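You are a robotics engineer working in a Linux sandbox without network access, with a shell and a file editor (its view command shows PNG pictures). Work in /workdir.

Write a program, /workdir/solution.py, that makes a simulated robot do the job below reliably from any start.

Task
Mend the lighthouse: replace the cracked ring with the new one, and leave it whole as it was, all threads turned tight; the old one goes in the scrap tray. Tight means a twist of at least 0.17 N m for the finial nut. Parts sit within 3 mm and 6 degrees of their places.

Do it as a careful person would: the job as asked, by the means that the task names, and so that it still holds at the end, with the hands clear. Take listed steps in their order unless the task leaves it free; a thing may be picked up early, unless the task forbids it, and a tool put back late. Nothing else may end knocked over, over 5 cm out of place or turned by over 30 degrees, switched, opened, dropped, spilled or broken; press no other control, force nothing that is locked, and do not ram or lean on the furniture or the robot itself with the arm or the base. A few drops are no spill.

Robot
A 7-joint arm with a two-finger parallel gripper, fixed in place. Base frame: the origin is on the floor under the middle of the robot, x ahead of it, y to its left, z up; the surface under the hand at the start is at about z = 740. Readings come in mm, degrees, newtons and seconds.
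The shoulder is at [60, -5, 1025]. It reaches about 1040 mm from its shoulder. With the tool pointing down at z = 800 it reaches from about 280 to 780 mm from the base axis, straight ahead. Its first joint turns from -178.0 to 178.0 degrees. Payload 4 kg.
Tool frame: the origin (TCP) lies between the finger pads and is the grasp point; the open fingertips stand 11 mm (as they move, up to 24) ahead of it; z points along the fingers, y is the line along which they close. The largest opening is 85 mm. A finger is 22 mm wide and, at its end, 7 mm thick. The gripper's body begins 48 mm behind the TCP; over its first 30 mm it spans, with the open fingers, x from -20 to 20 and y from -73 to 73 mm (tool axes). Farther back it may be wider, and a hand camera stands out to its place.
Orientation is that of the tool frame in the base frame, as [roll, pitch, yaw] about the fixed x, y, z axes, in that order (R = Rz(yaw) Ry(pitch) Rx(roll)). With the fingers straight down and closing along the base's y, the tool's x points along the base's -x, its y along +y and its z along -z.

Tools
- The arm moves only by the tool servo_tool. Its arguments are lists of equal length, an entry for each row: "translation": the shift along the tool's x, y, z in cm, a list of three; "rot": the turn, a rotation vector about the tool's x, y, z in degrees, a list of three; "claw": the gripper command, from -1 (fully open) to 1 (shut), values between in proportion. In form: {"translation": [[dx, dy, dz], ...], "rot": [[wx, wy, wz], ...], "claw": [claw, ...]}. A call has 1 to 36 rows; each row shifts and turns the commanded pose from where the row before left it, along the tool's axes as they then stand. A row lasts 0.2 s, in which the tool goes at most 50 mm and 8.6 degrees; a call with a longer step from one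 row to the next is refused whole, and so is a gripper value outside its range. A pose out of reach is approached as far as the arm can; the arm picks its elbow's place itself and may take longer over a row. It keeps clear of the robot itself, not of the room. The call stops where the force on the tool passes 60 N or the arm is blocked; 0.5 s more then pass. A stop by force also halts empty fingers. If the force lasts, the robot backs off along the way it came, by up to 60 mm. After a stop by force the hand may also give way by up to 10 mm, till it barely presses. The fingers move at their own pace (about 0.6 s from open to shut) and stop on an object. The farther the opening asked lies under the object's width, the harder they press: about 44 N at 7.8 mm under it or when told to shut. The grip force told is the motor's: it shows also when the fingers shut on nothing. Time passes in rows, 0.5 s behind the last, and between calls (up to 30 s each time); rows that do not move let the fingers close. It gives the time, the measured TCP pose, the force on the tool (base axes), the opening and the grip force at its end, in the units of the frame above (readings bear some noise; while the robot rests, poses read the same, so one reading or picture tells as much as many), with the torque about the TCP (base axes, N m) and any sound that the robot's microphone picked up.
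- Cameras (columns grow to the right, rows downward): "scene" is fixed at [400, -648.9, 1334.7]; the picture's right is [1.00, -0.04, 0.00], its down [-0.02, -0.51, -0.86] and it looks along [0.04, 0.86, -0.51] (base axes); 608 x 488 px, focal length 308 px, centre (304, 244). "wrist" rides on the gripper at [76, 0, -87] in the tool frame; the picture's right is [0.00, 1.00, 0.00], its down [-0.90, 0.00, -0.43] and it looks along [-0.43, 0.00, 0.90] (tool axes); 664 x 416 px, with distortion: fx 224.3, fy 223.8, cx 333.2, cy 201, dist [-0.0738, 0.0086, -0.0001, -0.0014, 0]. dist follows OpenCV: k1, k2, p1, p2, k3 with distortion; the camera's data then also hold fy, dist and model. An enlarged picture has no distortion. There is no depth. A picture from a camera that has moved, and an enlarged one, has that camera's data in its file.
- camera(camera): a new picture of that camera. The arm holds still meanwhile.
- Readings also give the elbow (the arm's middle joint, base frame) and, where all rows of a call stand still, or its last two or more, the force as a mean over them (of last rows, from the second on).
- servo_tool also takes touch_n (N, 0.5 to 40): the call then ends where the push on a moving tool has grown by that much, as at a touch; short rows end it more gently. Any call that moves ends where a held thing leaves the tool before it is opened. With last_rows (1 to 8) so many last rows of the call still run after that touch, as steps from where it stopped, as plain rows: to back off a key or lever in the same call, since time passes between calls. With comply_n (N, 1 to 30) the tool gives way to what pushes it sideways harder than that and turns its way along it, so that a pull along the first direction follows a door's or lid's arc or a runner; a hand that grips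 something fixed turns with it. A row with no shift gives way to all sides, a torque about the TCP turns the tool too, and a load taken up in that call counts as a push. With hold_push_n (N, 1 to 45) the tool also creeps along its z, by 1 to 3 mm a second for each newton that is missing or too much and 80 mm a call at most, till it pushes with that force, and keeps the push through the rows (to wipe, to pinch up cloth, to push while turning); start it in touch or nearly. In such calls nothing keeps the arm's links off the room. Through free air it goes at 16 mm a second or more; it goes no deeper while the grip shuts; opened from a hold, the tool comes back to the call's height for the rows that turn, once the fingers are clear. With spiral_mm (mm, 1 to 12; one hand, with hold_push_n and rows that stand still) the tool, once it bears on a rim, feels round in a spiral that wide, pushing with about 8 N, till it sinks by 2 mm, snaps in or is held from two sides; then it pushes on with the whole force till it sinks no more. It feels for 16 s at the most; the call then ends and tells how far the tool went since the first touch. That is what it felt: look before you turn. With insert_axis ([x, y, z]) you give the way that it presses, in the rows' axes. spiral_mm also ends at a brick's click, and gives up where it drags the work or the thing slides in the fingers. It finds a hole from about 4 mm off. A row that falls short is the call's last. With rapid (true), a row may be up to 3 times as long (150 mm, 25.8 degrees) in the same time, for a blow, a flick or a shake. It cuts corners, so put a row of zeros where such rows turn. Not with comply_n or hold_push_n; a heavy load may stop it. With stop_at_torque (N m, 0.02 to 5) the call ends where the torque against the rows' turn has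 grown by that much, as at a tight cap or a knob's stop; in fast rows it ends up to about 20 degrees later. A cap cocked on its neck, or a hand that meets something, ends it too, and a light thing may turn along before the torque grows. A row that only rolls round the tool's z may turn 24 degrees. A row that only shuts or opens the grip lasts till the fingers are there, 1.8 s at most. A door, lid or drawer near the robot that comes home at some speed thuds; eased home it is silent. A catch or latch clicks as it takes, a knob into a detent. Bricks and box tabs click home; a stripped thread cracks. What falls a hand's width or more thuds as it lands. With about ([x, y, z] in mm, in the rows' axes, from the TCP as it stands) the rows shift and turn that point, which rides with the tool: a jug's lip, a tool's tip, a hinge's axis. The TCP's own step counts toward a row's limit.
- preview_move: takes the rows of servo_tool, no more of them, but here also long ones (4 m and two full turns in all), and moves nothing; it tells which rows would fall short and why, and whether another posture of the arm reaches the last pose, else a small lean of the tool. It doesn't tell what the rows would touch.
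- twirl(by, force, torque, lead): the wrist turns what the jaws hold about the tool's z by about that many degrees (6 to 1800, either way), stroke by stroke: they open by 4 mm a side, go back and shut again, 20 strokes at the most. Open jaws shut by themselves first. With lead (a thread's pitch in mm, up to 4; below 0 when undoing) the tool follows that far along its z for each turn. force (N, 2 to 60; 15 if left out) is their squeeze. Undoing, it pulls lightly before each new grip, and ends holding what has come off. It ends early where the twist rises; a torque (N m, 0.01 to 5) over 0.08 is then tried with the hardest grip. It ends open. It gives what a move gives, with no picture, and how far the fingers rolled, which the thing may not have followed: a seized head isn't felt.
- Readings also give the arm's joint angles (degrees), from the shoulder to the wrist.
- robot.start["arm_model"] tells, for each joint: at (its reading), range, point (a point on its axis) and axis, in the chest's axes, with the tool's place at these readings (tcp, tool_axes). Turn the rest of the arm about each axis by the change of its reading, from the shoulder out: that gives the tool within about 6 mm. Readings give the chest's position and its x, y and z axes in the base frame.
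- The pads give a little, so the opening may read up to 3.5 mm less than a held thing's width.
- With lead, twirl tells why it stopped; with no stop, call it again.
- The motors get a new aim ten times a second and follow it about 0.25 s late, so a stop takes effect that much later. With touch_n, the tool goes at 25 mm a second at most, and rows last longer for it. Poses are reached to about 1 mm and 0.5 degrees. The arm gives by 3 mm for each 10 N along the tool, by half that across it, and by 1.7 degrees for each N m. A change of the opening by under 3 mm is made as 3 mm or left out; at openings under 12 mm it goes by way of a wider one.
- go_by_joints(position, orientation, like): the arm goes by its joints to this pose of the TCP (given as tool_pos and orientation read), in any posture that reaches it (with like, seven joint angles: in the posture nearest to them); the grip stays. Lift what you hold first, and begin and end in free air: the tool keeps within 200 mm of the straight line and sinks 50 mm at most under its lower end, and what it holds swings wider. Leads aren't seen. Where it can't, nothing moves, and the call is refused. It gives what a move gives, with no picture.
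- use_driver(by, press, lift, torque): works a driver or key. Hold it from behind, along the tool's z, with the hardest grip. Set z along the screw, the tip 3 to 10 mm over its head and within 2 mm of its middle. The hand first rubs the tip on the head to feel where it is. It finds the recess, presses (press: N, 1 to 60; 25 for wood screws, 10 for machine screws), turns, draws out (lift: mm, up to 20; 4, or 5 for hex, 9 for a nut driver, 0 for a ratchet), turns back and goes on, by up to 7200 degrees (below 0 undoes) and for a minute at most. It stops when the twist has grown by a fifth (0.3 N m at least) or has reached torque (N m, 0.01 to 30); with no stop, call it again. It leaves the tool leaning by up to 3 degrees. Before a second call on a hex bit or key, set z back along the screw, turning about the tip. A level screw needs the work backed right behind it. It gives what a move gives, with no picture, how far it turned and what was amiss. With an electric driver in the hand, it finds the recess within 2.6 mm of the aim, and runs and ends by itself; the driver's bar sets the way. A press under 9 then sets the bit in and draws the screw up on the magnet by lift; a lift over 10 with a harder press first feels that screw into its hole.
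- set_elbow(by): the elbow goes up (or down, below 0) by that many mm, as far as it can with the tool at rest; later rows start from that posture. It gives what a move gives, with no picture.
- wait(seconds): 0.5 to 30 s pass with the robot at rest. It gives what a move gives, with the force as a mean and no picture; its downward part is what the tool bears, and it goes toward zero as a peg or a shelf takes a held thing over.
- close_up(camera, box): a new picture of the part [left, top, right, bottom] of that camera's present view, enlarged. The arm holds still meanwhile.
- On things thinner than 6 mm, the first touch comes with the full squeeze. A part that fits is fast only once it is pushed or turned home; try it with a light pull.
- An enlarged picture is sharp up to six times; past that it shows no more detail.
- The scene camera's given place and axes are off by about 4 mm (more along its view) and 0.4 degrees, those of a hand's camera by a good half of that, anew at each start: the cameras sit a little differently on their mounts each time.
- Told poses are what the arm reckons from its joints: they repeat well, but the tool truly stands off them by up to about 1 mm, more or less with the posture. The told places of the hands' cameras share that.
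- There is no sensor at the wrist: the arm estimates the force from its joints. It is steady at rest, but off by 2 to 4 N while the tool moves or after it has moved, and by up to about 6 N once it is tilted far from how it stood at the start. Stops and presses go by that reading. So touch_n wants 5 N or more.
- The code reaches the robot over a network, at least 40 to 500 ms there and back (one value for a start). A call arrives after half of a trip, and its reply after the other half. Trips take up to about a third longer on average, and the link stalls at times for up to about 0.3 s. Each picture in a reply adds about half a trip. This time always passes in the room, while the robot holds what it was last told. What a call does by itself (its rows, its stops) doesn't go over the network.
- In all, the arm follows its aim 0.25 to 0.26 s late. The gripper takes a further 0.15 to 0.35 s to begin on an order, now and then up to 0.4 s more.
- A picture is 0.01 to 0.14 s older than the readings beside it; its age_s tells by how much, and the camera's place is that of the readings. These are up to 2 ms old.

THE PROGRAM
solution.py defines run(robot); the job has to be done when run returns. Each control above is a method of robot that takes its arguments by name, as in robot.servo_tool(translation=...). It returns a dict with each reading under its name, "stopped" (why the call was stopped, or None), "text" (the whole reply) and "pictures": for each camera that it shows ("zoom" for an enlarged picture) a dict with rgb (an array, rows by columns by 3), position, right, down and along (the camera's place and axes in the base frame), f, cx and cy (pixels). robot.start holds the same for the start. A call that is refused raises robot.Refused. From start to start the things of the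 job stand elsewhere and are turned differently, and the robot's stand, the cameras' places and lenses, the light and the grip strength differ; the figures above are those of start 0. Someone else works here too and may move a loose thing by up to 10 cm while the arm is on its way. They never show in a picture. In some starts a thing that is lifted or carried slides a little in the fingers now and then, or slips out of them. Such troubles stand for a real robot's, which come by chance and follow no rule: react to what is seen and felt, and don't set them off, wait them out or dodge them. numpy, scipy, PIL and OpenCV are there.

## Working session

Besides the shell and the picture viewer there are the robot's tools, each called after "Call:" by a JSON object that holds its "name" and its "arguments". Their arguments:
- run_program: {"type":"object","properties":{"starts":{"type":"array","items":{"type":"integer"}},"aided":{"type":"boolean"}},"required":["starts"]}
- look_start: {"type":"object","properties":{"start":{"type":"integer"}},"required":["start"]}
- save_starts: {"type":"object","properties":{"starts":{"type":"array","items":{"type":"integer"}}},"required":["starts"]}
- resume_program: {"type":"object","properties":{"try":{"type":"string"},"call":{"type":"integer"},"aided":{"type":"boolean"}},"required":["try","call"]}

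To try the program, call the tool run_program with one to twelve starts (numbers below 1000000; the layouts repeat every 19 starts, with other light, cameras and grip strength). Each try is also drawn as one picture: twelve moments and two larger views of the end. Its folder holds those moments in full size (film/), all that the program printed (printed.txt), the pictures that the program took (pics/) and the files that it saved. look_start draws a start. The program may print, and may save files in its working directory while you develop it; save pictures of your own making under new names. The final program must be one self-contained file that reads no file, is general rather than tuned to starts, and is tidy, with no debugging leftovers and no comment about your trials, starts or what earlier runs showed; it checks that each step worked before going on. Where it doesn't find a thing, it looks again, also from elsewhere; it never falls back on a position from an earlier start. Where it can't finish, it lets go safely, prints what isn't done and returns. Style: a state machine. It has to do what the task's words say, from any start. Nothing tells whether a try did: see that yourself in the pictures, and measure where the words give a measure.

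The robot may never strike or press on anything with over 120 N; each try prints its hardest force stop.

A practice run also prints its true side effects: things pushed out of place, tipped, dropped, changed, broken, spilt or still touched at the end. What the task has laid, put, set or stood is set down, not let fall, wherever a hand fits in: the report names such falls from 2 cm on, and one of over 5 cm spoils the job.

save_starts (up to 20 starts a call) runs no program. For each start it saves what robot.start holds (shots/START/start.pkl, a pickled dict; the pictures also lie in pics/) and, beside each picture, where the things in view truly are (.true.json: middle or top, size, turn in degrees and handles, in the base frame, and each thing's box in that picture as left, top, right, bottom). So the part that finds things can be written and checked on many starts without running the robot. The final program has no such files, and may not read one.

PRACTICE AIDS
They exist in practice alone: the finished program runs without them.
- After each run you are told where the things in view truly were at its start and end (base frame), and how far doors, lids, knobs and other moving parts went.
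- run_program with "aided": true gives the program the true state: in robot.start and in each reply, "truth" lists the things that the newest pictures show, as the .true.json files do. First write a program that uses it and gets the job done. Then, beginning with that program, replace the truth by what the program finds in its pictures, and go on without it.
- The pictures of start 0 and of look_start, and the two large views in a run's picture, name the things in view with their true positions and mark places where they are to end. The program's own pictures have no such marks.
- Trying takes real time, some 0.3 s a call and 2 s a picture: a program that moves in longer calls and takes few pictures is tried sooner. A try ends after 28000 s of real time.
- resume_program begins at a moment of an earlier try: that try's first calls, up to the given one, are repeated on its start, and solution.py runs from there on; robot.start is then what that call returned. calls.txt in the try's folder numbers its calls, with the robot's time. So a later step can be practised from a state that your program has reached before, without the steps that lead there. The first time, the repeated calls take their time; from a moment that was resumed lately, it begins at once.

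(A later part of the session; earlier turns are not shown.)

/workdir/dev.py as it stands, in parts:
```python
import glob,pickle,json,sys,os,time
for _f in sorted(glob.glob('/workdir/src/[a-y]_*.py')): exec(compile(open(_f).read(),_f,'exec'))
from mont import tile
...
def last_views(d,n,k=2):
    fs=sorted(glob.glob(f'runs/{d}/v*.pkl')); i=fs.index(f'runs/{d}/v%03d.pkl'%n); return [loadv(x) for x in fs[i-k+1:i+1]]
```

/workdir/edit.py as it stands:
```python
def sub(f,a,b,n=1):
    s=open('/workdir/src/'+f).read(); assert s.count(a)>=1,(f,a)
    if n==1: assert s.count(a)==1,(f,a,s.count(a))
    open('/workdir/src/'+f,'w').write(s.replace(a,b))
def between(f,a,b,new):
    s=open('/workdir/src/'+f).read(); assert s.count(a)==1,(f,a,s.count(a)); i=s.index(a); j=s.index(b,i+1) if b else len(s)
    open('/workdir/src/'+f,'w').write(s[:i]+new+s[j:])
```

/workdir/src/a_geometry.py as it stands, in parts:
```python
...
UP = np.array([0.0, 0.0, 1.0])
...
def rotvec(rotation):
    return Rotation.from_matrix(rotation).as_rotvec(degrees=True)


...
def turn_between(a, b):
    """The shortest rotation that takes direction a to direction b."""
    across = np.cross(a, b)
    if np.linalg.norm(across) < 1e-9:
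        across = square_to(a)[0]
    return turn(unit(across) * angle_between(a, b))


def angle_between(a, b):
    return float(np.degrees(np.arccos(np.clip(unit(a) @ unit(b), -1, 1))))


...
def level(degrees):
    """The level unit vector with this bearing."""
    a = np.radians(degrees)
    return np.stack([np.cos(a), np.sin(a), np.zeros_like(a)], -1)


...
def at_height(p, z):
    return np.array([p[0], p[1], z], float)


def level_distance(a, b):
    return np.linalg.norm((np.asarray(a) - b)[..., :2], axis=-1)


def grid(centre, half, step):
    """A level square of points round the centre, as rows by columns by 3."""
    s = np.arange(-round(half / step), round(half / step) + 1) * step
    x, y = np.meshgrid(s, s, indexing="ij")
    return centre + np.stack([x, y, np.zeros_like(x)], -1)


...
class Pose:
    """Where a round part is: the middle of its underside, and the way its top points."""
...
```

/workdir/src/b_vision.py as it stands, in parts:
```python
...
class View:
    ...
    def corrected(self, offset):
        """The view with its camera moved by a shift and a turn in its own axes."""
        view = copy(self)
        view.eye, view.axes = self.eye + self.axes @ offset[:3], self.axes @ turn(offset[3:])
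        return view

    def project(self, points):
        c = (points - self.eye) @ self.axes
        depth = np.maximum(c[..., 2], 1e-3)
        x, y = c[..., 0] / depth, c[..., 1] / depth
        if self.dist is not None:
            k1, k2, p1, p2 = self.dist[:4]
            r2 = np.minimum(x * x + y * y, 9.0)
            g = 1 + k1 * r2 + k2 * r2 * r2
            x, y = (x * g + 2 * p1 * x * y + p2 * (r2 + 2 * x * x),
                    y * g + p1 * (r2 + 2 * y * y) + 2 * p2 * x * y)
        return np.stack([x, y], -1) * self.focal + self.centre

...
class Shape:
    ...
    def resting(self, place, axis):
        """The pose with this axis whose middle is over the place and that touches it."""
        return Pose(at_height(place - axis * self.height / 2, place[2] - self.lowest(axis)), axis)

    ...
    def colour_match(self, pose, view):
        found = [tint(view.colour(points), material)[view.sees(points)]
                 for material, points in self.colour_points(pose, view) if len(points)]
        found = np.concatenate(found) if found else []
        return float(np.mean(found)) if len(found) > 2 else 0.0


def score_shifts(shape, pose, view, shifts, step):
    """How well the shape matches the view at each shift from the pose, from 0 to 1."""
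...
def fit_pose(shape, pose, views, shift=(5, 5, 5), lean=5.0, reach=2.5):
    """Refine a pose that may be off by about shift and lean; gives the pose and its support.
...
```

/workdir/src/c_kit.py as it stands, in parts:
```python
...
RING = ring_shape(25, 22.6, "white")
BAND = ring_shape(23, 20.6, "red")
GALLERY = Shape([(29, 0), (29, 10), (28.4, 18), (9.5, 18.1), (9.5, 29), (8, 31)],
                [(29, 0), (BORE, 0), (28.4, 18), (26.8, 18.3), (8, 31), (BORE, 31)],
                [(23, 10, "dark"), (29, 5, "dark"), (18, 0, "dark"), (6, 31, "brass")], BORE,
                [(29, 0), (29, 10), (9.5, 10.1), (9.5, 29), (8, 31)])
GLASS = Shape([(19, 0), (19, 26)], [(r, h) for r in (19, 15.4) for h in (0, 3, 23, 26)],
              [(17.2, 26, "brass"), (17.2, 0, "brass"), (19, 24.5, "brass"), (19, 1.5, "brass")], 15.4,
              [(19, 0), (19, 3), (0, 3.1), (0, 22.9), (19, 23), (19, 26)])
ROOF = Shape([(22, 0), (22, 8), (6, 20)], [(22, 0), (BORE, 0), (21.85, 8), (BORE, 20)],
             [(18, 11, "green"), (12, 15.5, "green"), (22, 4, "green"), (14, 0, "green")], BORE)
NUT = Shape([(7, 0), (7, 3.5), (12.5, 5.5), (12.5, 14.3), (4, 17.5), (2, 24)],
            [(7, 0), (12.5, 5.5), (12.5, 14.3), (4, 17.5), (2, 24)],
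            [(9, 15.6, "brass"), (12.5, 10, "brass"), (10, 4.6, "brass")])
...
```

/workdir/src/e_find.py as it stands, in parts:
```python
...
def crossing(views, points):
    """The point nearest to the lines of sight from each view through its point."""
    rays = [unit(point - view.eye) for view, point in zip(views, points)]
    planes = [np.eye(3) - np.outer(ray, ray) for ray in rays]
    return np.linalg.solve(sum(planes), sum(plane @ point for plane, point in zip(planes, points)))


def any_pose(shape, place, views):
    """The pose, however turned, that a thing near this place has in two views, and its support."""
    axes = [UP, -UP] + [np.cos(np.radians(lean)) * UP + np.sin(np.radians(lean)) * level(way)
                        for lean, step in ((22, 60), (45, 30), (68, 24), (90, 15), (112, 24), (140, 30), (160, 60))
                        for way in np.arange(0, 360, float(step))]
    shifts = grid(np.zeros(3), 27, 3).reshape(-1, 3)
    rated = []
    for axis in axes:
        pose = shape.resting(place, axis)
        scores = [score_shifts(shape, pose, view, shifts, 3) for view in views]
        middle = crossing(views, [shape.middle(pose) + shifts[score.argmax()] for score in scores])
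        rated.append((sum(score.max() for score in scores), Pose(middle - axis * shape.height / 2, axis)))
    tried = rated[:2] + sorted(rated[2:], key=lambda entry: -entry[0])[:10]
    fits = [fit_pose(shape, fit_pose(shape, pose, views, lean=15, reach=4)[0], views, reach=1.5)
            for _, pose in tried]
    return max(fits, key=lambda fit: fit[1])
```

```bash
cd /workdir && python - <<'EOF'
import sys; sys.path.insert(0,'/workdir')
from edit import *
between('e_find.py','def any_pose(',None,'''def any_pose(shape, place, views):
    """The pose, however turned, that a thing near this place has in two views, and its support."""
    axes = [UP, -UP] + [np.cos(np.radians(lean)) * UP + np.sin(np.radians(lean)) * level(way)
                        for lean, step in ((22, 60), (45, 30), (68, 24), (90, 15), (112, 24), (140, 30), (160, 60))
                        for way in np.arange(0, 360, float(step))]
    coarse, fine = (grid(np.zeros(3), half, step).reshape(-1, 3) for half, step in ((27, 3), (3, 1)))
    rated = []
    for axis in axes:
        pose, merit, sighted = shape.resting(place, axis), 0.0, []
        for view in views:
            shifts = fine + coarse[score_shifts(shape, pose, view, coarse, 3).argmax()]
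            scores = score_shifts(shape, pose, view, shifts, 1)
            merit += scores.max()
            sighted.append(shape.middle(pose) + shifts[scores.argmax()])
        middle = crossing(views, sighted)
        aligned = [view.turned_to(middle, point) for view, point in zip(views, sighted)]
        apart = sum(angle_between(middle - view.eye, point - view.eye) for view, point in zip(views, sighted))
        rated.append((merit / max(apart, 1), Pose(middle - axis * shape.height / 2, axis), aligned))
    tried = rated[:2] + sorted(rated[2:], key=lambda entry: -entry[0])[:20]
    return max((fit_pose(shape, fit_pose(shape, pose, aligned, lean=15, reach=3)[0], aligned, reach=1.5)
                for _, pose, aligned in tried), key=lambda fit: fit[1])


''')
sub('b_vision.py','''    def project(self, points):''','''    def turned_to(self, point, sighted):
        """The view with its camera turned so that the point shows where the sighted one did."""
        return self.corrected(np.r_[0, 0, 0, rotvec(turn_between(sighted - self.eye, point - self.eye)) @ self.axes])

    def project(self, points):''')
EOF
cat > w5.py <<'EOF'
from dev import *
import re
SH={'new ring':RING,'cracked ring':RING,'narrow band':BAND,'lantern roof':ROOF,'finial nut':NUT,'lamp gallery':GALLERY,'lantern glass':GLASS}
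def cases(pat):
    for lf in sorted(glob.glob(pat+'/log.txt')):
        name=None; d=lf.split('/')[1]
        for l in open(lf):
            m=re.match(r'== \[\d+\] t=\S+ find (.*?)  stack',l)
            if m: name=m.group(1)
            m=re.match(r' +\[(\d+)\] any_pose sup (\S+)',l)
            if m: yield d,int(m.group(1)),name,float(m.group(2))
def aimed(V):
    rays=[]
    for v in V:
        c=np.r_[(np.array([331.5,207])-v.centre)/v.focal,1]; rays.append(v.eye+v.axes@c*400)
    return at_height(crossing(V,rays),740)
if __name__=='__main__':
  k=int(sys.argv[2])
  for i,(d,n,name,old) in enumerate(cases(sys.argv[1])):
    if i%2!=k: continue
    if name=='new ring' and old>0.8 and i>3: continue
    V=last_views(d,n); sh=SH[name]; t=V[1].T.get('ring' if name=='new ring' else name); t0=time.time(); place=aimed(V)
    p,s=any_pose(sh,place,V); true=level_distance(place,np.array(t['centre']))<30
    print(d,n,name,'TRUE ' if true else 'false','old %.2f new %.2f'%(old,s),np.round([sh.colour_match(p,v) for v in V],2),(sh.middle(p)-t['centre']).round(1) if true else '','lean %.0f/%d'%(p.lean,t['tilt']),'%.0fs'%(time.time()-t0),flush=True)
EOF
export OMP_NUM_THREADS=1 OPENBLAS_NUM_THREADS=1; (python w5.py 'runs/016*' 0 > /tmp/f1.txt 2>&1 & python w5.py 'runs/016*' 1 > /tmp/f2.txt 2>&1; wait); sort /tmp/f1.txt /tmp/f2.txt
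```

```text
016_start0 40 new ring TRUE  old 0.89 new 0.93 [1.   0.97] [ 0.4 -1.1 -1.1] lean 1/0 7s
016_start1 331 finial nut TRUE  old 0.97 new 0.97 [0.68 0.75] [-0.8  0.7 -0.4] lean 0/0 7s
016_start1 40 new ring TRUE  old 0.88 new 0.90 [1. 1.] [ 0.3  1.7 -0.4] lean 1/0 7s
016_start10 273 lantern roof TRUE  old 0.99 new 0.99 [0.92 0.86] [-0.3  0.6 -0.6] lean 0/0 6s
016_start10 341 finial nut TRUE  old 0.51 new 0.86 [0.5  0.55] [ 1.1 -0.2 -0.9] lean 89/90 7s
016_start10 352 finial nut false old 0.19 new 0.19 [0. 0.]  lean 89/90 7s
016_start10 359 finial nut false old 0.42 new 0.41 [0. 0.]  lean 161/90 7s
016_start10 368 finial nut false old 0.31 new 0.34 [0.01 0.24]  lean 113/90 7s
016_start10 374 finial nut false old 0.17 new 0.20 [0. 0.]  lean 101/90 7s
016_start10 380 finial nut false old 0.00 new 0.00 [0. 0.]  lean 0/90 6s
016_start10 39 new ring TRUE  old 0.90 new 0.90 [1. 1.] [ 0.4  0.  -0.9] lean 0/0 7s
016_start10 405 finial nut TRUE  old 0.90 new 0.89 [0.59 0.6 ] [ 0.7 -0.1 -1.1] lean 90/90 7s
016_start17 228 new ring false old 0.47 new 0.40 [0.43 0.61]  lean 94/0 7s
016_start17 235 new ring false old 0.35 new 0.35 [0.46 0.36]  lean 114/0 7s
016_start17 245 new ring false old 0.34 new 0.26 [0.57 0.4 ]  lean 69/0 7s
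016_start17 252 new ring false old 0.22 new 0.31 [0.93 0.57]  lean 90/0 7s
016_start17 259 new ring false old 0.32 new 0.36 [0.47 0.38]  lean 66/0 7s
016_start17 269 new ring false old 0.36 new 0.37 [0.79 0.65]  lean 95/0 6s
016_start17 280 new ring false old 0.51 new 0.51 [0.44 0.15]  lean 145/0 7s
016_start17 290 new ring false old 0.36 new 0.42 [0.8  0.59]  lean 107/0 7s
016_start8 348 finial nut TRUE  old 0.53 new 0.97 [0.83 0.71] [-1.  -0.5  0.6] lean 0/0 7s
016_start8 370 finial nut false old 0.36 new 0.42 [0.05 0.45]  lean 114/0 7s
016_start8 376 finial nut false old 0.44 new 0.52 [0. 0.]  lean 25/0 7s
016_start8 386 finial nut false old 0.44 new 0.45 [0.11 0.02]  lean 67/0 7s
016_start8 392 finial nut false old 0.49 new 0.49 [0.   0.18]  lean 137/0 7s
016_start8 409 finial nut TRUE  old 0.64 new 0.96 [0.71 0.81] [-0.2 -0.2  0.8] lean 1/0 7s
016_start8 94 finial nut TRUE  old 0.70 new 0.89 [0.68 0.65] [-1.5 -1.2  0.6] lean 90/90 7s
```

```bash
cd /workdir && python - <<'EOF'
import re,glob,numpy as np,collections
st=collections.defaultdict(list)
for lf in sorted(glob.glob('runs/016*/log.txt')):
    state=None; last=None; stops=0; info=[]
    for l in open(lf):
        m=re.match(r'== \[\d+\] t=\S+ (\S+) (.*?)  stack',l)
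        if m:
            if state=='tighten': info.append('nut rise %.1f'%last)
            if state in('thread','start_nut'): info.append('%s:%d'%(part[-4:],stops))
            state,part=m.groups(); stops=0; k=0
        if 'force on the tool changed' in l: stops+=1
        m=re.search(r'see (.*?) (ok|NO) sup (\S+) col (\S+) foot .* moved \[(.*?)\] err \[(.*?)\]',l)
        if m:
            mv=np.array(m.group(5).split(),float); e=np.array(m.group(6).split(),float); last=mv[2]; k+=1
            if np.abs(e).max()<10: st[state+('_hold' if state in('thread','start_nut') and k==1 else ''),m.group(1)].append((float(m.group(3)),float(m.group(4)),np.hypot(*e[:2]),e[2],np.hypot(*mv[:2]),mv[2]))
        m=re.search(r'calibrate \(\(array\(\[(.*?)\]\).*\), \[(.*?)\]',l)
        if m: info.append('cal %s'%(np.array(m.group(1).split(','),float)-np.array(m.group(2).split(','),float)+[0,0,10]).round(1))
        m=re.search(r'fit crown sup (\S+).*moved \[(.*?)\]',l)
        if m and state=='inspect': info.append('insp %s %s'%(m.group(1),m.group(2).split()[2]))
    print(lf[9:-8],' '.join(info))
for k in sorted(st):
    a=np.array(st[k]); print(k,len(a),'sup>=%.2f col>=%.2f xy<=%.1f z %.1f..%.1f | moved xy<=%.1f z %.1f..%.1f'%(a[:,0].min(),a[:,1].min(),a[:,2].max(),a[:,3].min(),a[:,3].max(),a[:,4].max(),a[:,5].min(),a[:,5].max()))
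EOF
grep -h "twirl" runs/016_start{0,3,8,13}/log.txt | sed 's/.*F \[[^]]*\]: //' | cut -c1-60 | tr '\n' '|'
```

```text
start0 cal [-0.1 -0.5 -0.4] ring:1 band:1 lery:1 roof:1  nut:2 nut rise -0.9 insp 0.99 -0.41
start1 cal [-0.1  0.2  0. ] ring:2 band:1 lery:1 roof:1  nut:2 nut rise -1.1 insp 0.98 -1.29
start10 cal [0.1 0.  0.5] ring:1 band:1 lery:1 roof:1  nut:0  nut:2 nut rise -0.9 insp 0.94 -0.47
start13 cal [0.4 0.5 1.1] ring:1 band:1 lery:1 roof:1  nut:2 nut rise -1.2 insp 0.92 -0.
start15 cal [ 0.2 -0.1  0.2] ring:4 band:1 lery:1 roof:1  nut:2 nut rise -0.7 insp 0.91 -0.7
start17 cal [ 0.2 -0.1  0.5] ring:1 band:1 lery:1 roof:1  nut:2 nut rise -1.2 insp 0.96 -0.68
start2 cal [-0.1 -0.   0.5] ring:3 band:1 lery:1 roof:1  nut:2 nut rise -0.7 insp 0.91 -0.84
start3 cal [-0.  -0.1  0.4] ring:1 band:1 lery:1 roof:1  nut:2 nut rise -0.9 insp 0.98 -1.08
start4 cal [ 0.2 -0.1  0.8] ring:1 band:1 lery:1 roof:1  nut:2 nut rise -1.4 insp 0.96 -0.85
start5 cal [0.6 1.1 0. ]
start6 cal [ 0.4 -0.6  0.7] ring:1 band:1 lery:1 roof:1  nut:0  nut:2 nut rise -3.0 insp 0.98 -2.9
start8 cal [-0.4 -0.4  1.1] ring:1 band:1 lery:1 roof:1  nut:2 nut rise -1.2 insp 0.93 -0.8
('find', 'lamp gallery') 1 sup>=0.97 col>=0.97 xy<=0.5 z -0.4..-0.4 | moved xy<=1.1 z -1.6..-1.6
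('find', 'lantern glass') 1 sup>=0.99 col>=1.00 xy<=0.3 z -2.1..-2.1 | moved xy<=1.9 z -2.9..-2.9
('find', 'lantern roof') 1 sup>=1.00 col>=0.99 xy<=0.7 z 1.2..1.2 | moved xy<=0.6 z 0.8..0.8
('find', 'new ring') 2 sup>=1.00 col>=0.93 xy<=0.9 z 4.0..4.3 | moved xy<=1.9 z 3.5..3.8
('inspect', 'cracked ring') 11 sup>=0.73 col>=0.66 xy<=2.5 z -0.1..1.8 | moved xy<=1.6 z -0.2..0.7
('lift_off', 'cracked ring') 11 sup>=0.97 col>=0.91 xy<=1.1 z 0.3..2.9 | moved xy<=1.1 z -0.4..2.0
('lift_off', 'lamp gallery') 12 sup>=0.93 col>=0.88 xy<=0.9 z -0.6..1.8 | moved xy<=0.9 z -1.8..0.8
('lift_off', 'lantern roof') 12 sup>=1.00 col>=0.97 xy<=0.9 z -0.3..1.9 | moved xy<=0.9 z -1.0..1.3
('lift_off', 'narrow band') 11 sup>=0.93 col>=1.00 xy<=0.9 z -0.2..2.9 | moved xy<=0.8 z -0.9..1.8
('pick_up', 'finial nut') 15 sup>=0.95 col>=0.60 xy<=1.3 z -0.4..1.1 | moved xy<=1.4 z -0.4..0.2
('pick_up', 'lamp gallery') 11 sup>=0.81 col>=0.87 xy<=1.4 z 0.1..1.6 | moved xy<=1.0 z 0.0..0.0
('pick_up', 'lantern roof') 11 sup>=0.90 col>=0.96 xy<=1.1 z -0.4..1.1 | moved xy<=0.6 z 0.0..0.0
('pick_up', 'narrow band') 11 sup>=0.89 col>=1.00 xy<=1.0 z -0.4..1.1 | moved xy<=0.3 z 0.0..0.0
('pick_up', 'new ring') 11 sup>=0.75 col>=1.00 xy<=1.6 z -0.4..1.1 | moved xy<=1.6 z 0.0..0.0
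('scrap', 'cracked ring') 11 sup>=0.72 col>=0.97 xy<=1.1 z -0.4..1.1 | moved xy<=1.8 z 0.0..0.0
('set_aside', 'finial nut') 12 sup>=0.95 col>=0.55 xy<=1.4 z -0.7..1.1 | moved xy<=1.8 z -1.6..-0.0
('set_aside', 'lamp gallery') 11 sup>=0.76 col>=0.84 xy<=1.3 z 0.1..1.6 | moved xy<=0.8 z -0.0..-0.0
('set_aside', 'lantern roof') 11 sup>=0.90 col>=0.96 xy<=1.2 z -0.4..1.1 | moved xy<=0.7 z -0.0..-0.0
('set_aside', 'narrow band') 11 sup>=0.93 col>=1.00 xy<=1.1 z -0.4..1.1 | moved xy<=1.9 z 0.0..0.0
('start_nut_hold', 'finial nut') 12 sup>=0.96 col>=0.62 xy<=0.9 z -2.3..0.2 | moved xy<=1.3 z -2.5..0.4
('thread', 'lamp gallery') 11 sup>=0.96 col>=0.97 xy<=1.1 z -0.8..1.9 | moved xy<=0.9 z -2.0..0.7
('thread', 'lantern glass') 11 sup>=1.00 col>=1.00 xy<=0.9 z -2.5..0.0 | moved xy<=1.2 z -3.3..-0.7
('thread', 'lantern roof') 11 sup>=1.00 col>=0.96 xy<=0.9 z -0.3..1.8 | moved xy<=0.8 z -1.1..1.0
('thread', 'narrow band') 11 sup>=0.99 col>=0.85 xy<=0.9 z 0.7..4.0 | moved xy<=1.4 z -0.1..3.5
('thread', 'new ring') 11 sup>=0.98 col>=0.92 xy<=0.9 z 1.8..4.4 | moved xy<=1.9 z 1.1..3.7
('thread_hold', 'lamp gallery') 11 sup>=0.93 col>=0.58 xy<=1.1 z -1.8..1.3 | moved xy<=1.1 z -4.1..0.2
('thread_hold', 'lantern roof') 11 sup>=0.86 col>=0.94 xy<=0.7 z -2.0..1.0 | moved xy<=1.1 z -2.2..0.4
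('thread_hold', 'narrow band') 11 sup>=0.88 col>=1.00 xy<=1.2 z -1.5..0.9 | moved xy<=1.1 z -2.2..0.7
('thread_hold', 'new ring') 11 sup>=0.83 col>=0.99 xy<=0.9 z -0.6..1.8 | moved xy<=2.7 z -1.4..1.4
('tighten', 'finial nut') 66 sup>=0.91 col>=0.67 xy<=1.4 z -2.5..0.4 | moved xy<=1.5 z -3.1..5.6
('unscrew', 'finial nut') 43 sup>=0.92 col>=0.63 xy<=1.1 z -2.7..0.9 | moved xy<=0.8 z -2.6..5.9
fingers rolled: -641.0|fingers rolled: -720.0|fingers rolled: -720.0|fingers rolled: -180.0 / stopped: it has come off its thread|fingers rolled: 840.0|fingers rolled: 710.0|fingers rolled: 720.0|fingers rolled: 52.0 / stopped: the twist at the wrist rose |fingers rolled: 2.0 / stopped: the twist at the wrist rose t|fingers rolled: -681.0|fingers rolled: -720.0|fingers rolled: -720.0|fingers rolled: -180.0 / stopped: it has come off its thread|fingers rolled: 870.0|fingers rolled: 720.0|fingers rolled: 720.0|fingers rolled: 11.0 / stopped: the twist at the wrist rose |fingers rolled: 2.0 / stopped: the twist at the wrist rose t|fingers rolled: -651.0|fingers rolled: -720.0|fingers rolled: -720.0|fingers rolled: -170.0 / stopped: it has come off its thread|fingers rolled: 850.0|fingers rolled: 720.0|fingers rolled: 720.0|fingers rolled: 62.0 / stopped: the twist at the wrist rose |fingers rolled: 1.0 / stopped: the twist at the wrist rose t|fingers rolled: -651.0|fingers rolled: -720.0|fingers rolled: -720.0|fingers rolled: -180.0 / stopped: it has come off its thread|fingers rolled: 840.0|fingers rolled: 720.0|fingers rolled: 710.0|fingers rolled: 62.0 / stopped: the twist at the wrist rose |fingers rolled: 1.0 / stopped: the twist at the wrist rose t|
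```

```bash
cd /workdir && ls && wc -l src/* && cat build.sh && cat src/a_geometry.py src/b_vision.py
```

```text
build.sh
dev.py
dump.py
e1.py
e2.py
e3.py
e4.py
e5.py
e6.py
e7.py
e8.py
e9.py
edit.py
fake.py
lib.py
mk.sh
mont.py
mounts.pkl
pics
runs
shots
solution.py
src
src_015
start0
t.py
v1.py
v2.py
v3.py
v4.py
v5.py
v6.py
v7.py
v8.py
w1.py
w2.py
w3.py
w4.py
w5.py
  147 src/a_geometry.py
  314 src/b_vision.py
   71 src/c_kit.py
  215 src/d_arm.py
  112 src/e_find.py
   97 src/f_site.py
  198 src/g_hand.py
  520 src/h_job.py
  107 src/z_dev.py
 1781 total
#!/bin/bash
# build.sh final | dev [extra.py]
cd /workdir
if [ "$1" = final ]; then cat src/[a-y]_*.py > solution.py; else cat src/[a-z]_*.py $2 > solution.py; fi
python -c "import ast;ast.parse(open('solution.py').read())" && wc -l solution.py
"""Mend the lighthouse: take the stack off its rod, swap the cracked ring, build it up again.

Lengths are mm and angles degrees, in the robot's base frame unless a name says otherwise.
Every part is a body of revolution, so it is found by fitting its rims to picture edges.
"""
from collections import Counter
from copy import copy
from dataclasses import dataclass, replace
from enum import Enum
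from itertools import product

import cv2
import numpy as np
from scipy import ndimage
from scipy.optimize import least_squares
from scipy.spatial.transform import Rotation

# ------------------------------------------------------------------------------ geometry

UP = np.array([0.0, 0.0, 1.0])
CAMERA_IN_TOOL = np.array([76.0, 0.0, -87.0])


def unit(v):
    return v / (np.linalg.norm(v, axis=-1, keepdims=True) + 1e-12)


def turn(rotvec_deg):
    return cv2.Rodrigues(np.radians(np.asarray(rotvec_deg, float)))[0]


def rotvec(rotation):
    return Rotation.from_matrix(rotation).as_rotvec(degrees=True)


def wrap(degrees):
    return (degrees + 180) % 360 - 180


def turn_between(a, b):
    """The shortest rotation that takes direction a to direction b."""
    across = np.cross(a, b)
    if np.linalg.norm(across) < 1e-9:
        across = square_to(a)[0]
    return turn(unit(across) * angle_between(a, b))


def angle_between(a, b):
    return float(np.degrees(np.arccos(np.clip(unit(a) @ unit(b), -1, 1))))


def square_to(axis):
    """Two unit vectors at right angles to the axis and to each other."""
    helper = np.array([1.0, 0, 0]) if abs(axis[0]) < 0.8 else np.array([0, 1.0, 0])
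    u = unit(helper - axis * (helper @ axis))
    return u, np.cross(axis, u)


def level(degrees):
    """The level unit vector with this bearing."""
    a = np.radians(degrees)
    return np.stack([np.cos(a), np.sin(a), np.zeros_like(a)], -1)


def bearing(v):
    return float(np.degrees(np.arctan2(v[1], v[0])))


def at_height(p, z):
    return np.array([p[0], p[1], z], float)


def level_distance(a, b):
    return np.linalg.norm((np.asarray(a) - b)[..., :2], axis=-1)


def grid(centre, half, step):
    """A level square of points round the centre, as rows by columns by 3."""
    s = np.arange(-round(half / step), round(half / step) + 1) * step
    x, y = np.meshgrid(s, s, indexing="ij")
    return centre + np.stack([x, y, np.zeros_like(x)], -1)


def hand_axes(heading, tilt=0.0):
    """Tool axes: fingers down, camera toward the heading, fingers leaning that way by tilt."""
    return turn(UP * heading) @ np.diag([1.0, -1.0, -1.0]) @ turn([0, tilt, 0])


def heading_of(axes):
    return bearing(axes[:, 1]) + 90


def glide(start, end, count, laps=0):
    """Count even steps from one (place, axes) to another, with laps more turns about the vertical."""
    yaw = wrap(heading_of(end[1]) - heading_of(start[1])) + 360 * laps
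    rest = rotvec((turn(yaw * UP) @ start[1]).T @ end[1])
    return [(start[0] + t * (end[0] - start[0]), turn(t * yaw * UP) @ start[1] @ turn(t * rest))
            for t in np.linspace(0, 1, count + 1)]


def fingertip(width):
    """How far the fingertips stand ahead of the TCP at this opening."""
    return np.sqrt(57.15 ** 2 - (width / 2 - 5.3) ** 2) - 32.4


def finger_boxes(width):
    """The gripper as boxes (low corner, high corner) in the tool frame."""
    tip, half = fingertip(width), width / 2
    boxes = [([-20, -42, -100], [20, 42, -48])]
    for low, high in (([-11, half, tip - 38], [11, half + 7.5, tip]),
                      ([-9, half, tip - 42], [9, half + 14, tip - 5]),
                      ([-20, half - 1, tip - 54], [20, half + 14, tip - 35]),
                      ([-20, 8, -85], [20, half + 31, tip - 46])):
        boxes.append((low, high))
        boxes.append(([low[0], -high[1], low[2]], [high[0], -low[1], high[2]]))
    return np.array(boxes, float)


def hand_points(width):
    """Points all through the fingers, the gripper's body and its camera, in the tool frame."""
    boxes = [*finger_boxes(width), ([60, -14, -115], [97, 14, -85]), ([-56, -20, -121], [-35, 20, -83]),
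             ([-37, -37, -300], [37, 37, -100]), ([37, -25, -165], [80, 25, -145])]
    blocks = [np.meshgrid(*[np.linspace(a, b, int((b - a) / 20) + 2) for a, b in zip(low, high)])
              for low, high in boxes]
    return np.vstack([np.stack(block, -1).reshape(-1, 3) for block in blocks])


@dataclass
class Pose:
    """Where a round part is: the middle of its underside, and the way its top points."""
    foot: np.ndarray
    axis: np.ndarray

    def point(self, height):
        return self.foot + height * self.axis

    def moved(self, rotation, shift):
        return Pose(rotation @ self.foot + shift, rotation @ self.axis)

    @property
    def lean(self):
        return angle_between(self.axis, UP)


def upright(foot):
    return Pose(np.array(foot, float), UP)


# -------------------------------------------------------------------------------- vision

BENCH_HEIGHT = 740.0    # roughly; it is measured from the tower
BENCH_COLOUR = np.array([89.0, 110.0, 136.0])


def tint(rgb, name):
    """How much each balanced colour looks like the named material, from 0 to 1."""
    r, g, b = np.moveaxis(np.log(np.asarray(rgb) + 6.0), -1, 0)

    def above(value, low, high):
        return np.clip((value - low) / (high - low), 0, 1)

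    if name == "bench":
        return above(b - r, 0.1, 0.22) * above(g, 3.5, 3.9)
    if name == "red":
        return above(r - g, 0.25, 0.65) * above(2 * (b - g) + (r - g), 0.0, 0.3)
    if name == "green":
        return above(g - r, 0.08, 0.3) * above(g - b, 0.0, 0.12)
    if name == "brass":
        return above(g - b, 0.25, 0.55) * above((g - b) - (r - g), 0.0, 0.15) * above(r - g, -0.1, 0.0)
    if name == "white":
        return above(g, 4.0, 4.6) * above(r - b, -0.22, -0.1) * above(b - r, -0.6, -0.4)
    if name == "dark":
        return above(-g, -5.1, -4.5) * above(r - b, -0.3, -0.18) * above(g - r, -0.35, -0.2)
    raise ValueError(name)


class View:
    """A picture with its camera; for the wrist camera also with the hand that is in it."""

    def __init__(self, picture, gains, reading=None):
        self.rgb = cv2.GaussianBlur(np.asarray(picture["rgb"], np.float32), (0, 0), 0.8) * gains
        self.tone = np.log(self.rgb + 20.0)
        self.focal = np.array([picture["f"], picture.get("fy", picture["f"])])
        self.centre = np.array([picture["cx"], picture["cy"]]) - 0.5
        self.dist = picture.get("dist")
        self.eye = np.array(picture["position"], float)
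        self.axes = np.column_stack([picture[k] for k in ("right", "down", "along")])
        self.hand = None
        if reading is not None:
            axes = Rotation.from_euler("xyz", reading["orientation"], degrees=True).as_matrix()
            self.hand = np.array(reading["tool_pos"], float), axes, finger_boxes(reading["width"])

    def corrected(self, offset):
        """The view with its camera moved by a shift and a turn in its own axes."""
        view = copy(self)
        view.eye, view.axes = self.eye + self.axes @ offset[:3], self.axes @ turn(offset[3:])
        return view

    def turned_to(self, point, sighted):
        """The view with its camera turned so that the point shows where the sighted one did."""
        return self.corrected(np.r_[0, 0, 0, rotvec(turn_between(sighted - self.eye, point - self.eye)) @ self.axes])

    def project(self, points):
        c = (points - self.eye) @ self.axes
        depth = np.maximum(c[..., 2], 1e-3)
        x, y = c[..., 0] / depth, c[..., 1] / depth
        if self.dist is not None:
            k1, k2, p1, p2 = self.dist[:4]
            r2 = np.minimum(x * x + y * y, 9.0)
            g = 1 + k1 * r2 + k2 * r2 * r2
            x, y = (x * g + 2 * p1 * x * y + p2 * (r2 + 2 * x * x),
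                    y * g + p1 * (r2 + 2 * y * y) + 2 * p2 * x * y)
        return np.stack([x, y], -1) * self.focal + self.centre

    def pixels_per_mm(self, point):
        return self.focal[0] / max((point - self.eye) @ self.axes[:, 2], 20.0)

    def sees(self, points, margin=1.0):
        """Which points lie in the picture and are not behind the gripper."""
        uv = self.project(points)
        size = np.array(self.rgb.shape[1::-1])
        seen = np.all((uv > 2) & (uv < size - 3), -1)
        if self.hand is not None:
            tcp, axes, boxes = self.hand
            eye = (self.eye - tcp) @ axes
            slope = 1 / ((points - self.eye) @ axes + 1e-9)
            for low, high in boxes:
                a, b = (low - margin - eye) * slope, (high + margin - eye) * slope
                enter, leave = np.minimum(a, b).max(-1), np.maximum(a, b).min(-1)
                seen &= ~((enter < leave) & (enter < 1) & (leave > 0))
        return seen

    @staticmethod
    def _sample(image, uv):
        flat = uv.reshape(-1, 2).astype(np.float32)
        padded = np.resize(flat, (-(-len(flat) // 1024), 1024, 2))
        found = cv2.remap(image, padded, None, cv2.INTER_LINEAR, borderMode=cv2.BORDER_REPLICATE)
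        return found.reshape(-1, 3)[:len(flat)].reshape(*uv.shape[:-1], 3)

    def colour(self, points):
        return self._sample(self.rgb, self.project(points))

    def contrast(self, uv, normal, gap=1.0):
        """The change of colour across each pixel place, along its normal."""
        step = self._sample(self.tone, uv + gap * normal) - self._sample(self.tone, uv - gap * normal)
        return np.linalg.norm(step, axis=-1)

    def normals(self, points, tangents):
        along = unit(self.project(points + 0.2 * tangents) - self.project(points))
        return np.stack([along[..., 1], -along[..., 0]], -1)


def white_balance(picture, bench_point):
    """The gains that give the bench round this point its daylight colour."""
    view = View(picture, np.float32(1))
    cells = grid(bench_point, 350, 10)
    rgb = view.colour(cells[view.sees(cells)])
    rgb = rgb[(rgb[:, 1] > 45) & (rgb[:, 2] < 245)]
    if len(rgb) < 50:
        return np.float32(1)
    blueness = np.log((rgb[:, 2] + 6) / (rgb[:, 0] + 6))
    return np.float32(BENCH_COLOUR / np.median(rgb[blueness > np.percentile(blueness, 85) - 0.1], 0))


@dataclass
class Shape:
    """A body of revolution, in (radius, height) pairs."""
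    profile: list       # the outside, from the bottom up
    rims: list          # the circles that show as edges
    patches: list       # (radius, height, material) circles of known colour
    bore: float = 0.0   # radius of the hole through it
    solid: list = None  # what blocks the view, where that is less than the profile

    @property
    def height(self):
        return self.profile[-1][1]

    @property
    def radius(self):
        return max(r for r, _ in self.profile)

    def threaded(self):
        """The shape as it shows with the rod through its hole."""
        return replace(self, rims=[rim for rim in self.rims if rim[0] != BORE])

    def lowest(self, axis, up=UP):
        """The height of the body's lowest point over its foot."""
        cos = np.clip(axis @ up, -1, 1)
        return min(h * cos - r * np.sqrt(1 - cos * cos) for r, h in self.profile)

    def middle(self, pose):
        return pose.point(self.height / 2)

    def resting(self, place, axis):
        """The pose with this axis whose middle is over the place and that touches it."""
        return Pose(at_height(place - axis * self.height / 2, place[2] - self.lowest(axis)), axis)

    def points(self, pose):
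        u, v = square_to(pose.axis)
        a = np.linspace(0, 2 * np.pi, 12, endpoint=False)[:, None]
        return np.vstack([pose.point(h) + r * (np.cos(a) * u + np.sin(a) * v) for r, h in self.profile])

    def hides(self, pose, points, eye):
        """Which of these points on the body are behind the body itself."""
        radii, heights = np.array(self.solid or self.profile, float).T
        steps = np.geomspace(0.8, 70, 16)[:, None, None]
        ray = points - pose.foot + steps * unit(eye - points)
        h = ray @ pose.axis
        r = np.linalg.norm(ray - h[..., None] * pose.axis, axis=-1)
        inside = (h > heights[0] + 0.03) & (h < heights[-1] - 0.03) & (r > self.bore + 0.03)
        return np.any(inside & (r < np.interp(h, heights, radii) - 0.03), 0)

    def edges(self, pose, view, count=72):
        """The rims and side lines that the view should show, as points and their tangents."""
        u, v = square_to(pose.axis)
        points, tangents = [], []
        for r, h in self.rims:
            a = np.linspace(0, 2 * np.pi, count if r > 8 else count // 2, endpoint=False)[:, None]
            points.append(pose.point(h) + r * (np.cos(a) * u + np.sin(a) * v))
            tangents.append(np.cos(a) * v - np.sin(a) * u)
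        to_eye = view.eye - pose.foot
        eye_h = to_eye @ pose.axis
        out = to_eye - eye_h * pose.axis
        for (r0, h0), (r1, h1) in zip(self.profile, self.profile[1:]):
            if h1 - h0 < 5:
                continue
            cos = (r0 + (r1 - r0) * (eye_h - h0) / (h1 - h0)) / (np.linalg.norm(out) + 1e-9)
            if abs(cos) > 0.85:
                continue
            t = np.linspace(0.15, 0.85, max(2, int((h1 - h0) * count / 170)))[:, None]
            for sin in np.sqrt(1 - cos * cos) * np.array([1, -1]):
                side = cos * unit(out) + sin * np.cross(pose.axis, unit(out))
                low, high = pose.point(h0) + r0 * side, pose.point(h1) + r1 * side
                points.append(low + t * (high - low))
                tangents.append(np.tile(unit(high - low), (len(t), 1)))
        points, tangents = np.vstack(points), np.vstack(tangents)
        shown = ~self.hides(pose, points, view.eye)
        return points[shown], tangents[shown]

    def colour_points(self, pose, view, count=12):
        """For each patch, its material and the points of it that face the view."""
        u, v = square_to(pose.axis)
        a = np.linspace(0, 2 * np.pi, count, endpoint=False)[:, None]
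        for r, h, material in self.patches:
            points = pose.point(h) + r * (np.cos(a) * u + np.sin(a) * v)
            yield material, points[~self.hides(pose, points, view.eye)]

    def colour_match(self, pose, view):
        found = [tint(view.colour(points), material)[view.sees(points)]
                 for material, points in self.colour_points(pose, view) if len(points)]
        found = np.concatenate(found) if found else []
        return float(np.mean(found)) if len(found) > 2 else 0.0


def score_shifts(shape, pose, view, shifts, step):
    """How well the shape matches the view at each shift from the pose, from 0 to 1."""
    gap = max(1.0, 0.6 * step * view.pixels_per_mm(pose.foot))
    points, tangents = shape.edges(pose, view, 32)
    normals = view.normals(points, tangents)
    moved = points + shifts[:, None]
    seen = view.sees(moved)
    across = view.contrast(view.project(moved), normals, gap)
    along = view.contrast(view.project(moved), normals[:, ::-1] * [1, -1], gap)
    strength = np.maximum(across - along, 0)
    edge = (seen * strength / (strength + 0.08)).sum(1) / np.maximum(seen.sum(1), 0.6 * len(points))
    colours = [tint(view.colour(points + shifts[:, None]), material)
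               for material, points in shape.colour_points(pose, view, 8) if len(points)]
    return edge * (0.25 + 0.75 * np.hstack(colours).mean(1))


def best_shift(shape, pose, view, half, step):
    """The pose, slid level by up to half, that matches the view best."""
    shifts = grid(np.zeros(3), half, step).reshape(-1, 3)
    return Pose(pose.foot + shifts[score_shifts(shape, pose, view, shifts, step).argmax()], pose.axis)


@dataclass
class Matches:
    """Edge points of a model, and where a view shows an edge next to each."""
    points: np.ndarray
    normals: np.ndarray
    found: np.ndarray
    weights: np.ndarray
    scale: float

    def misses(self, view, points):
        return np.sum((view.project(points) - self.found) * self.normals, -1) / self.scale


def match_edges(shape, pose, view, reach):
    """Look up to reach to both sides of each model edge point for the picture's edge."""
    points, tangents = shape.edges(pose, view)
    seen = view.sees(points, 0.6)
    points, tangents = points[seen], tangents[seen]
    scale = view.pixels_per_mm(shape.middle(pose))
    if len(points) == 0:
        return Matches(points, np.zeros((0, 2)), np.zeros((0, 2)), np.zeros(0), scale)
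    uv, normals = view.project(points), view.normals(points, tangents)
    span = max(2.5, reach * scale)
    offsets = np.arange(-np.ceil(2 * span) - 1, np.ceil(2 * span) + 2) / 2
    places = uv[:, None] + offsets[:, None] * normals[:, None]
    sideways = (normals[:, ::-1] * [1, -1])[:, None]
    strength = np.mean([view.contrast(places + s * sideways, normals[:, None]) for s in (-1, 0, 1)], 0)
    before, here, after = strength[:, :-2], strength[:, 1:-1], strength[:, 2:]
    merit = np.sqrt(here) * (here >= before) * (here >= after) * np.exp(-(offsets[1:-1] / span) ** 2)
    rows, best = np.arange(len(points)), merit.argmax(1)
    before, here, after = before[rows, best], here[rows, best], after[rows, best]
    offset = offsets[1:-1][best] + 0.25 * np.clip((after - before) / (2 * here - before - after + 1e-6), -1, 1)
    weights = np.clip((here - 0.03) / 0.09, 0, 1) * (merit[rows, best] > 0)
    return Matches(points, normals, uv + offset[:, None] * normals, weights, scale)


def fit_edges(shape, state, place, spread, reaches):
    """Adjust state so that the shape's edges lie on those of some views.

    place(state) gives the shape's pose and the views; spread is how far each number may be off.
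    Returns the state and the share of the model's edge that the views bear out.
    """
    first, spread = state.copy(), np.asarray(spread, float)
    for reach in reaches:
        pose, views = place(state)
        matches = [match_edges(shape, pose, view, reach) for view in views]
        weights = np.concatenate([m.weights for m in matches])
        noise = np.concatenate([np.full(len(m.points), max(reach / 4, 0.5 / m.scale)) for m in matches])
        if weights.sum() < 8:
            return state, 0.0

        def misses(trial):
            new, new_views = place(trial)
            rotation = turn_between(pose.axis, new.axis)
            return np.concatenate([m.misses(view, (m.points - pose.foot) @ rotation.T + new.foot)
                                   for m, view in zip(matches, new_views)])

        base = misses(state)
        slopes = np.column_stack([(misses(state + d) - base) / 0.01 for d in 0.01 * np.eye(len(state))])
        change = np.zeros(len(state))
        for _ in range(8):
            miss = base + slopes @ change
            w = weights / (1 + (miss / noise) ** 2) ** 2 / (4 * noise ** 2)
            normal = slopes.T @ (w[:, None] * slopes) + np.diag(spread ** -2)
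            change = np.linalg.solve(normal, (first - state) / spread ** 2 - slopes.T @ (w * base))
        state = state + change
        close = np.abs(misses(state)) < np.maximum(2 * noise, 0.45)
    return state, float(np.mean(close * (weights > 0.2)))


def fit_pose(shape, pose, views, shift=(5, 5, 5), lean=5.0, reach=2.5):
    """Refine a pose that may be off by about shift and lean; gives the pose and its support.

    Views from several places agree only to a millimetre, so each of them may shift by that much.
    """
    middle, (u, v) = shape.middle(pose), square_to(pose.axis)
    spread = [*shift, lean, lean] + [0.7 if len(views) > 1 else 0.001] * (2 * len(views))

    def place(state):
        axis = turn(state[3] * u + state[4] * v) @ pose.axis
        return (Pose(middle + state[:3] - axis * shape.height / 2, axis),
                [view.corrected(np.r_[slack, 0, 0, 0, 0]) for view, slack in zip(views, state[5:].reshape(-1, 2))])

    state, support = fit_edges(shape, np.zeros(len(spread)), place, spread, [*np.geomspace(reach, 0.6, 5), 0.6])
    return place(state)[0], support
```

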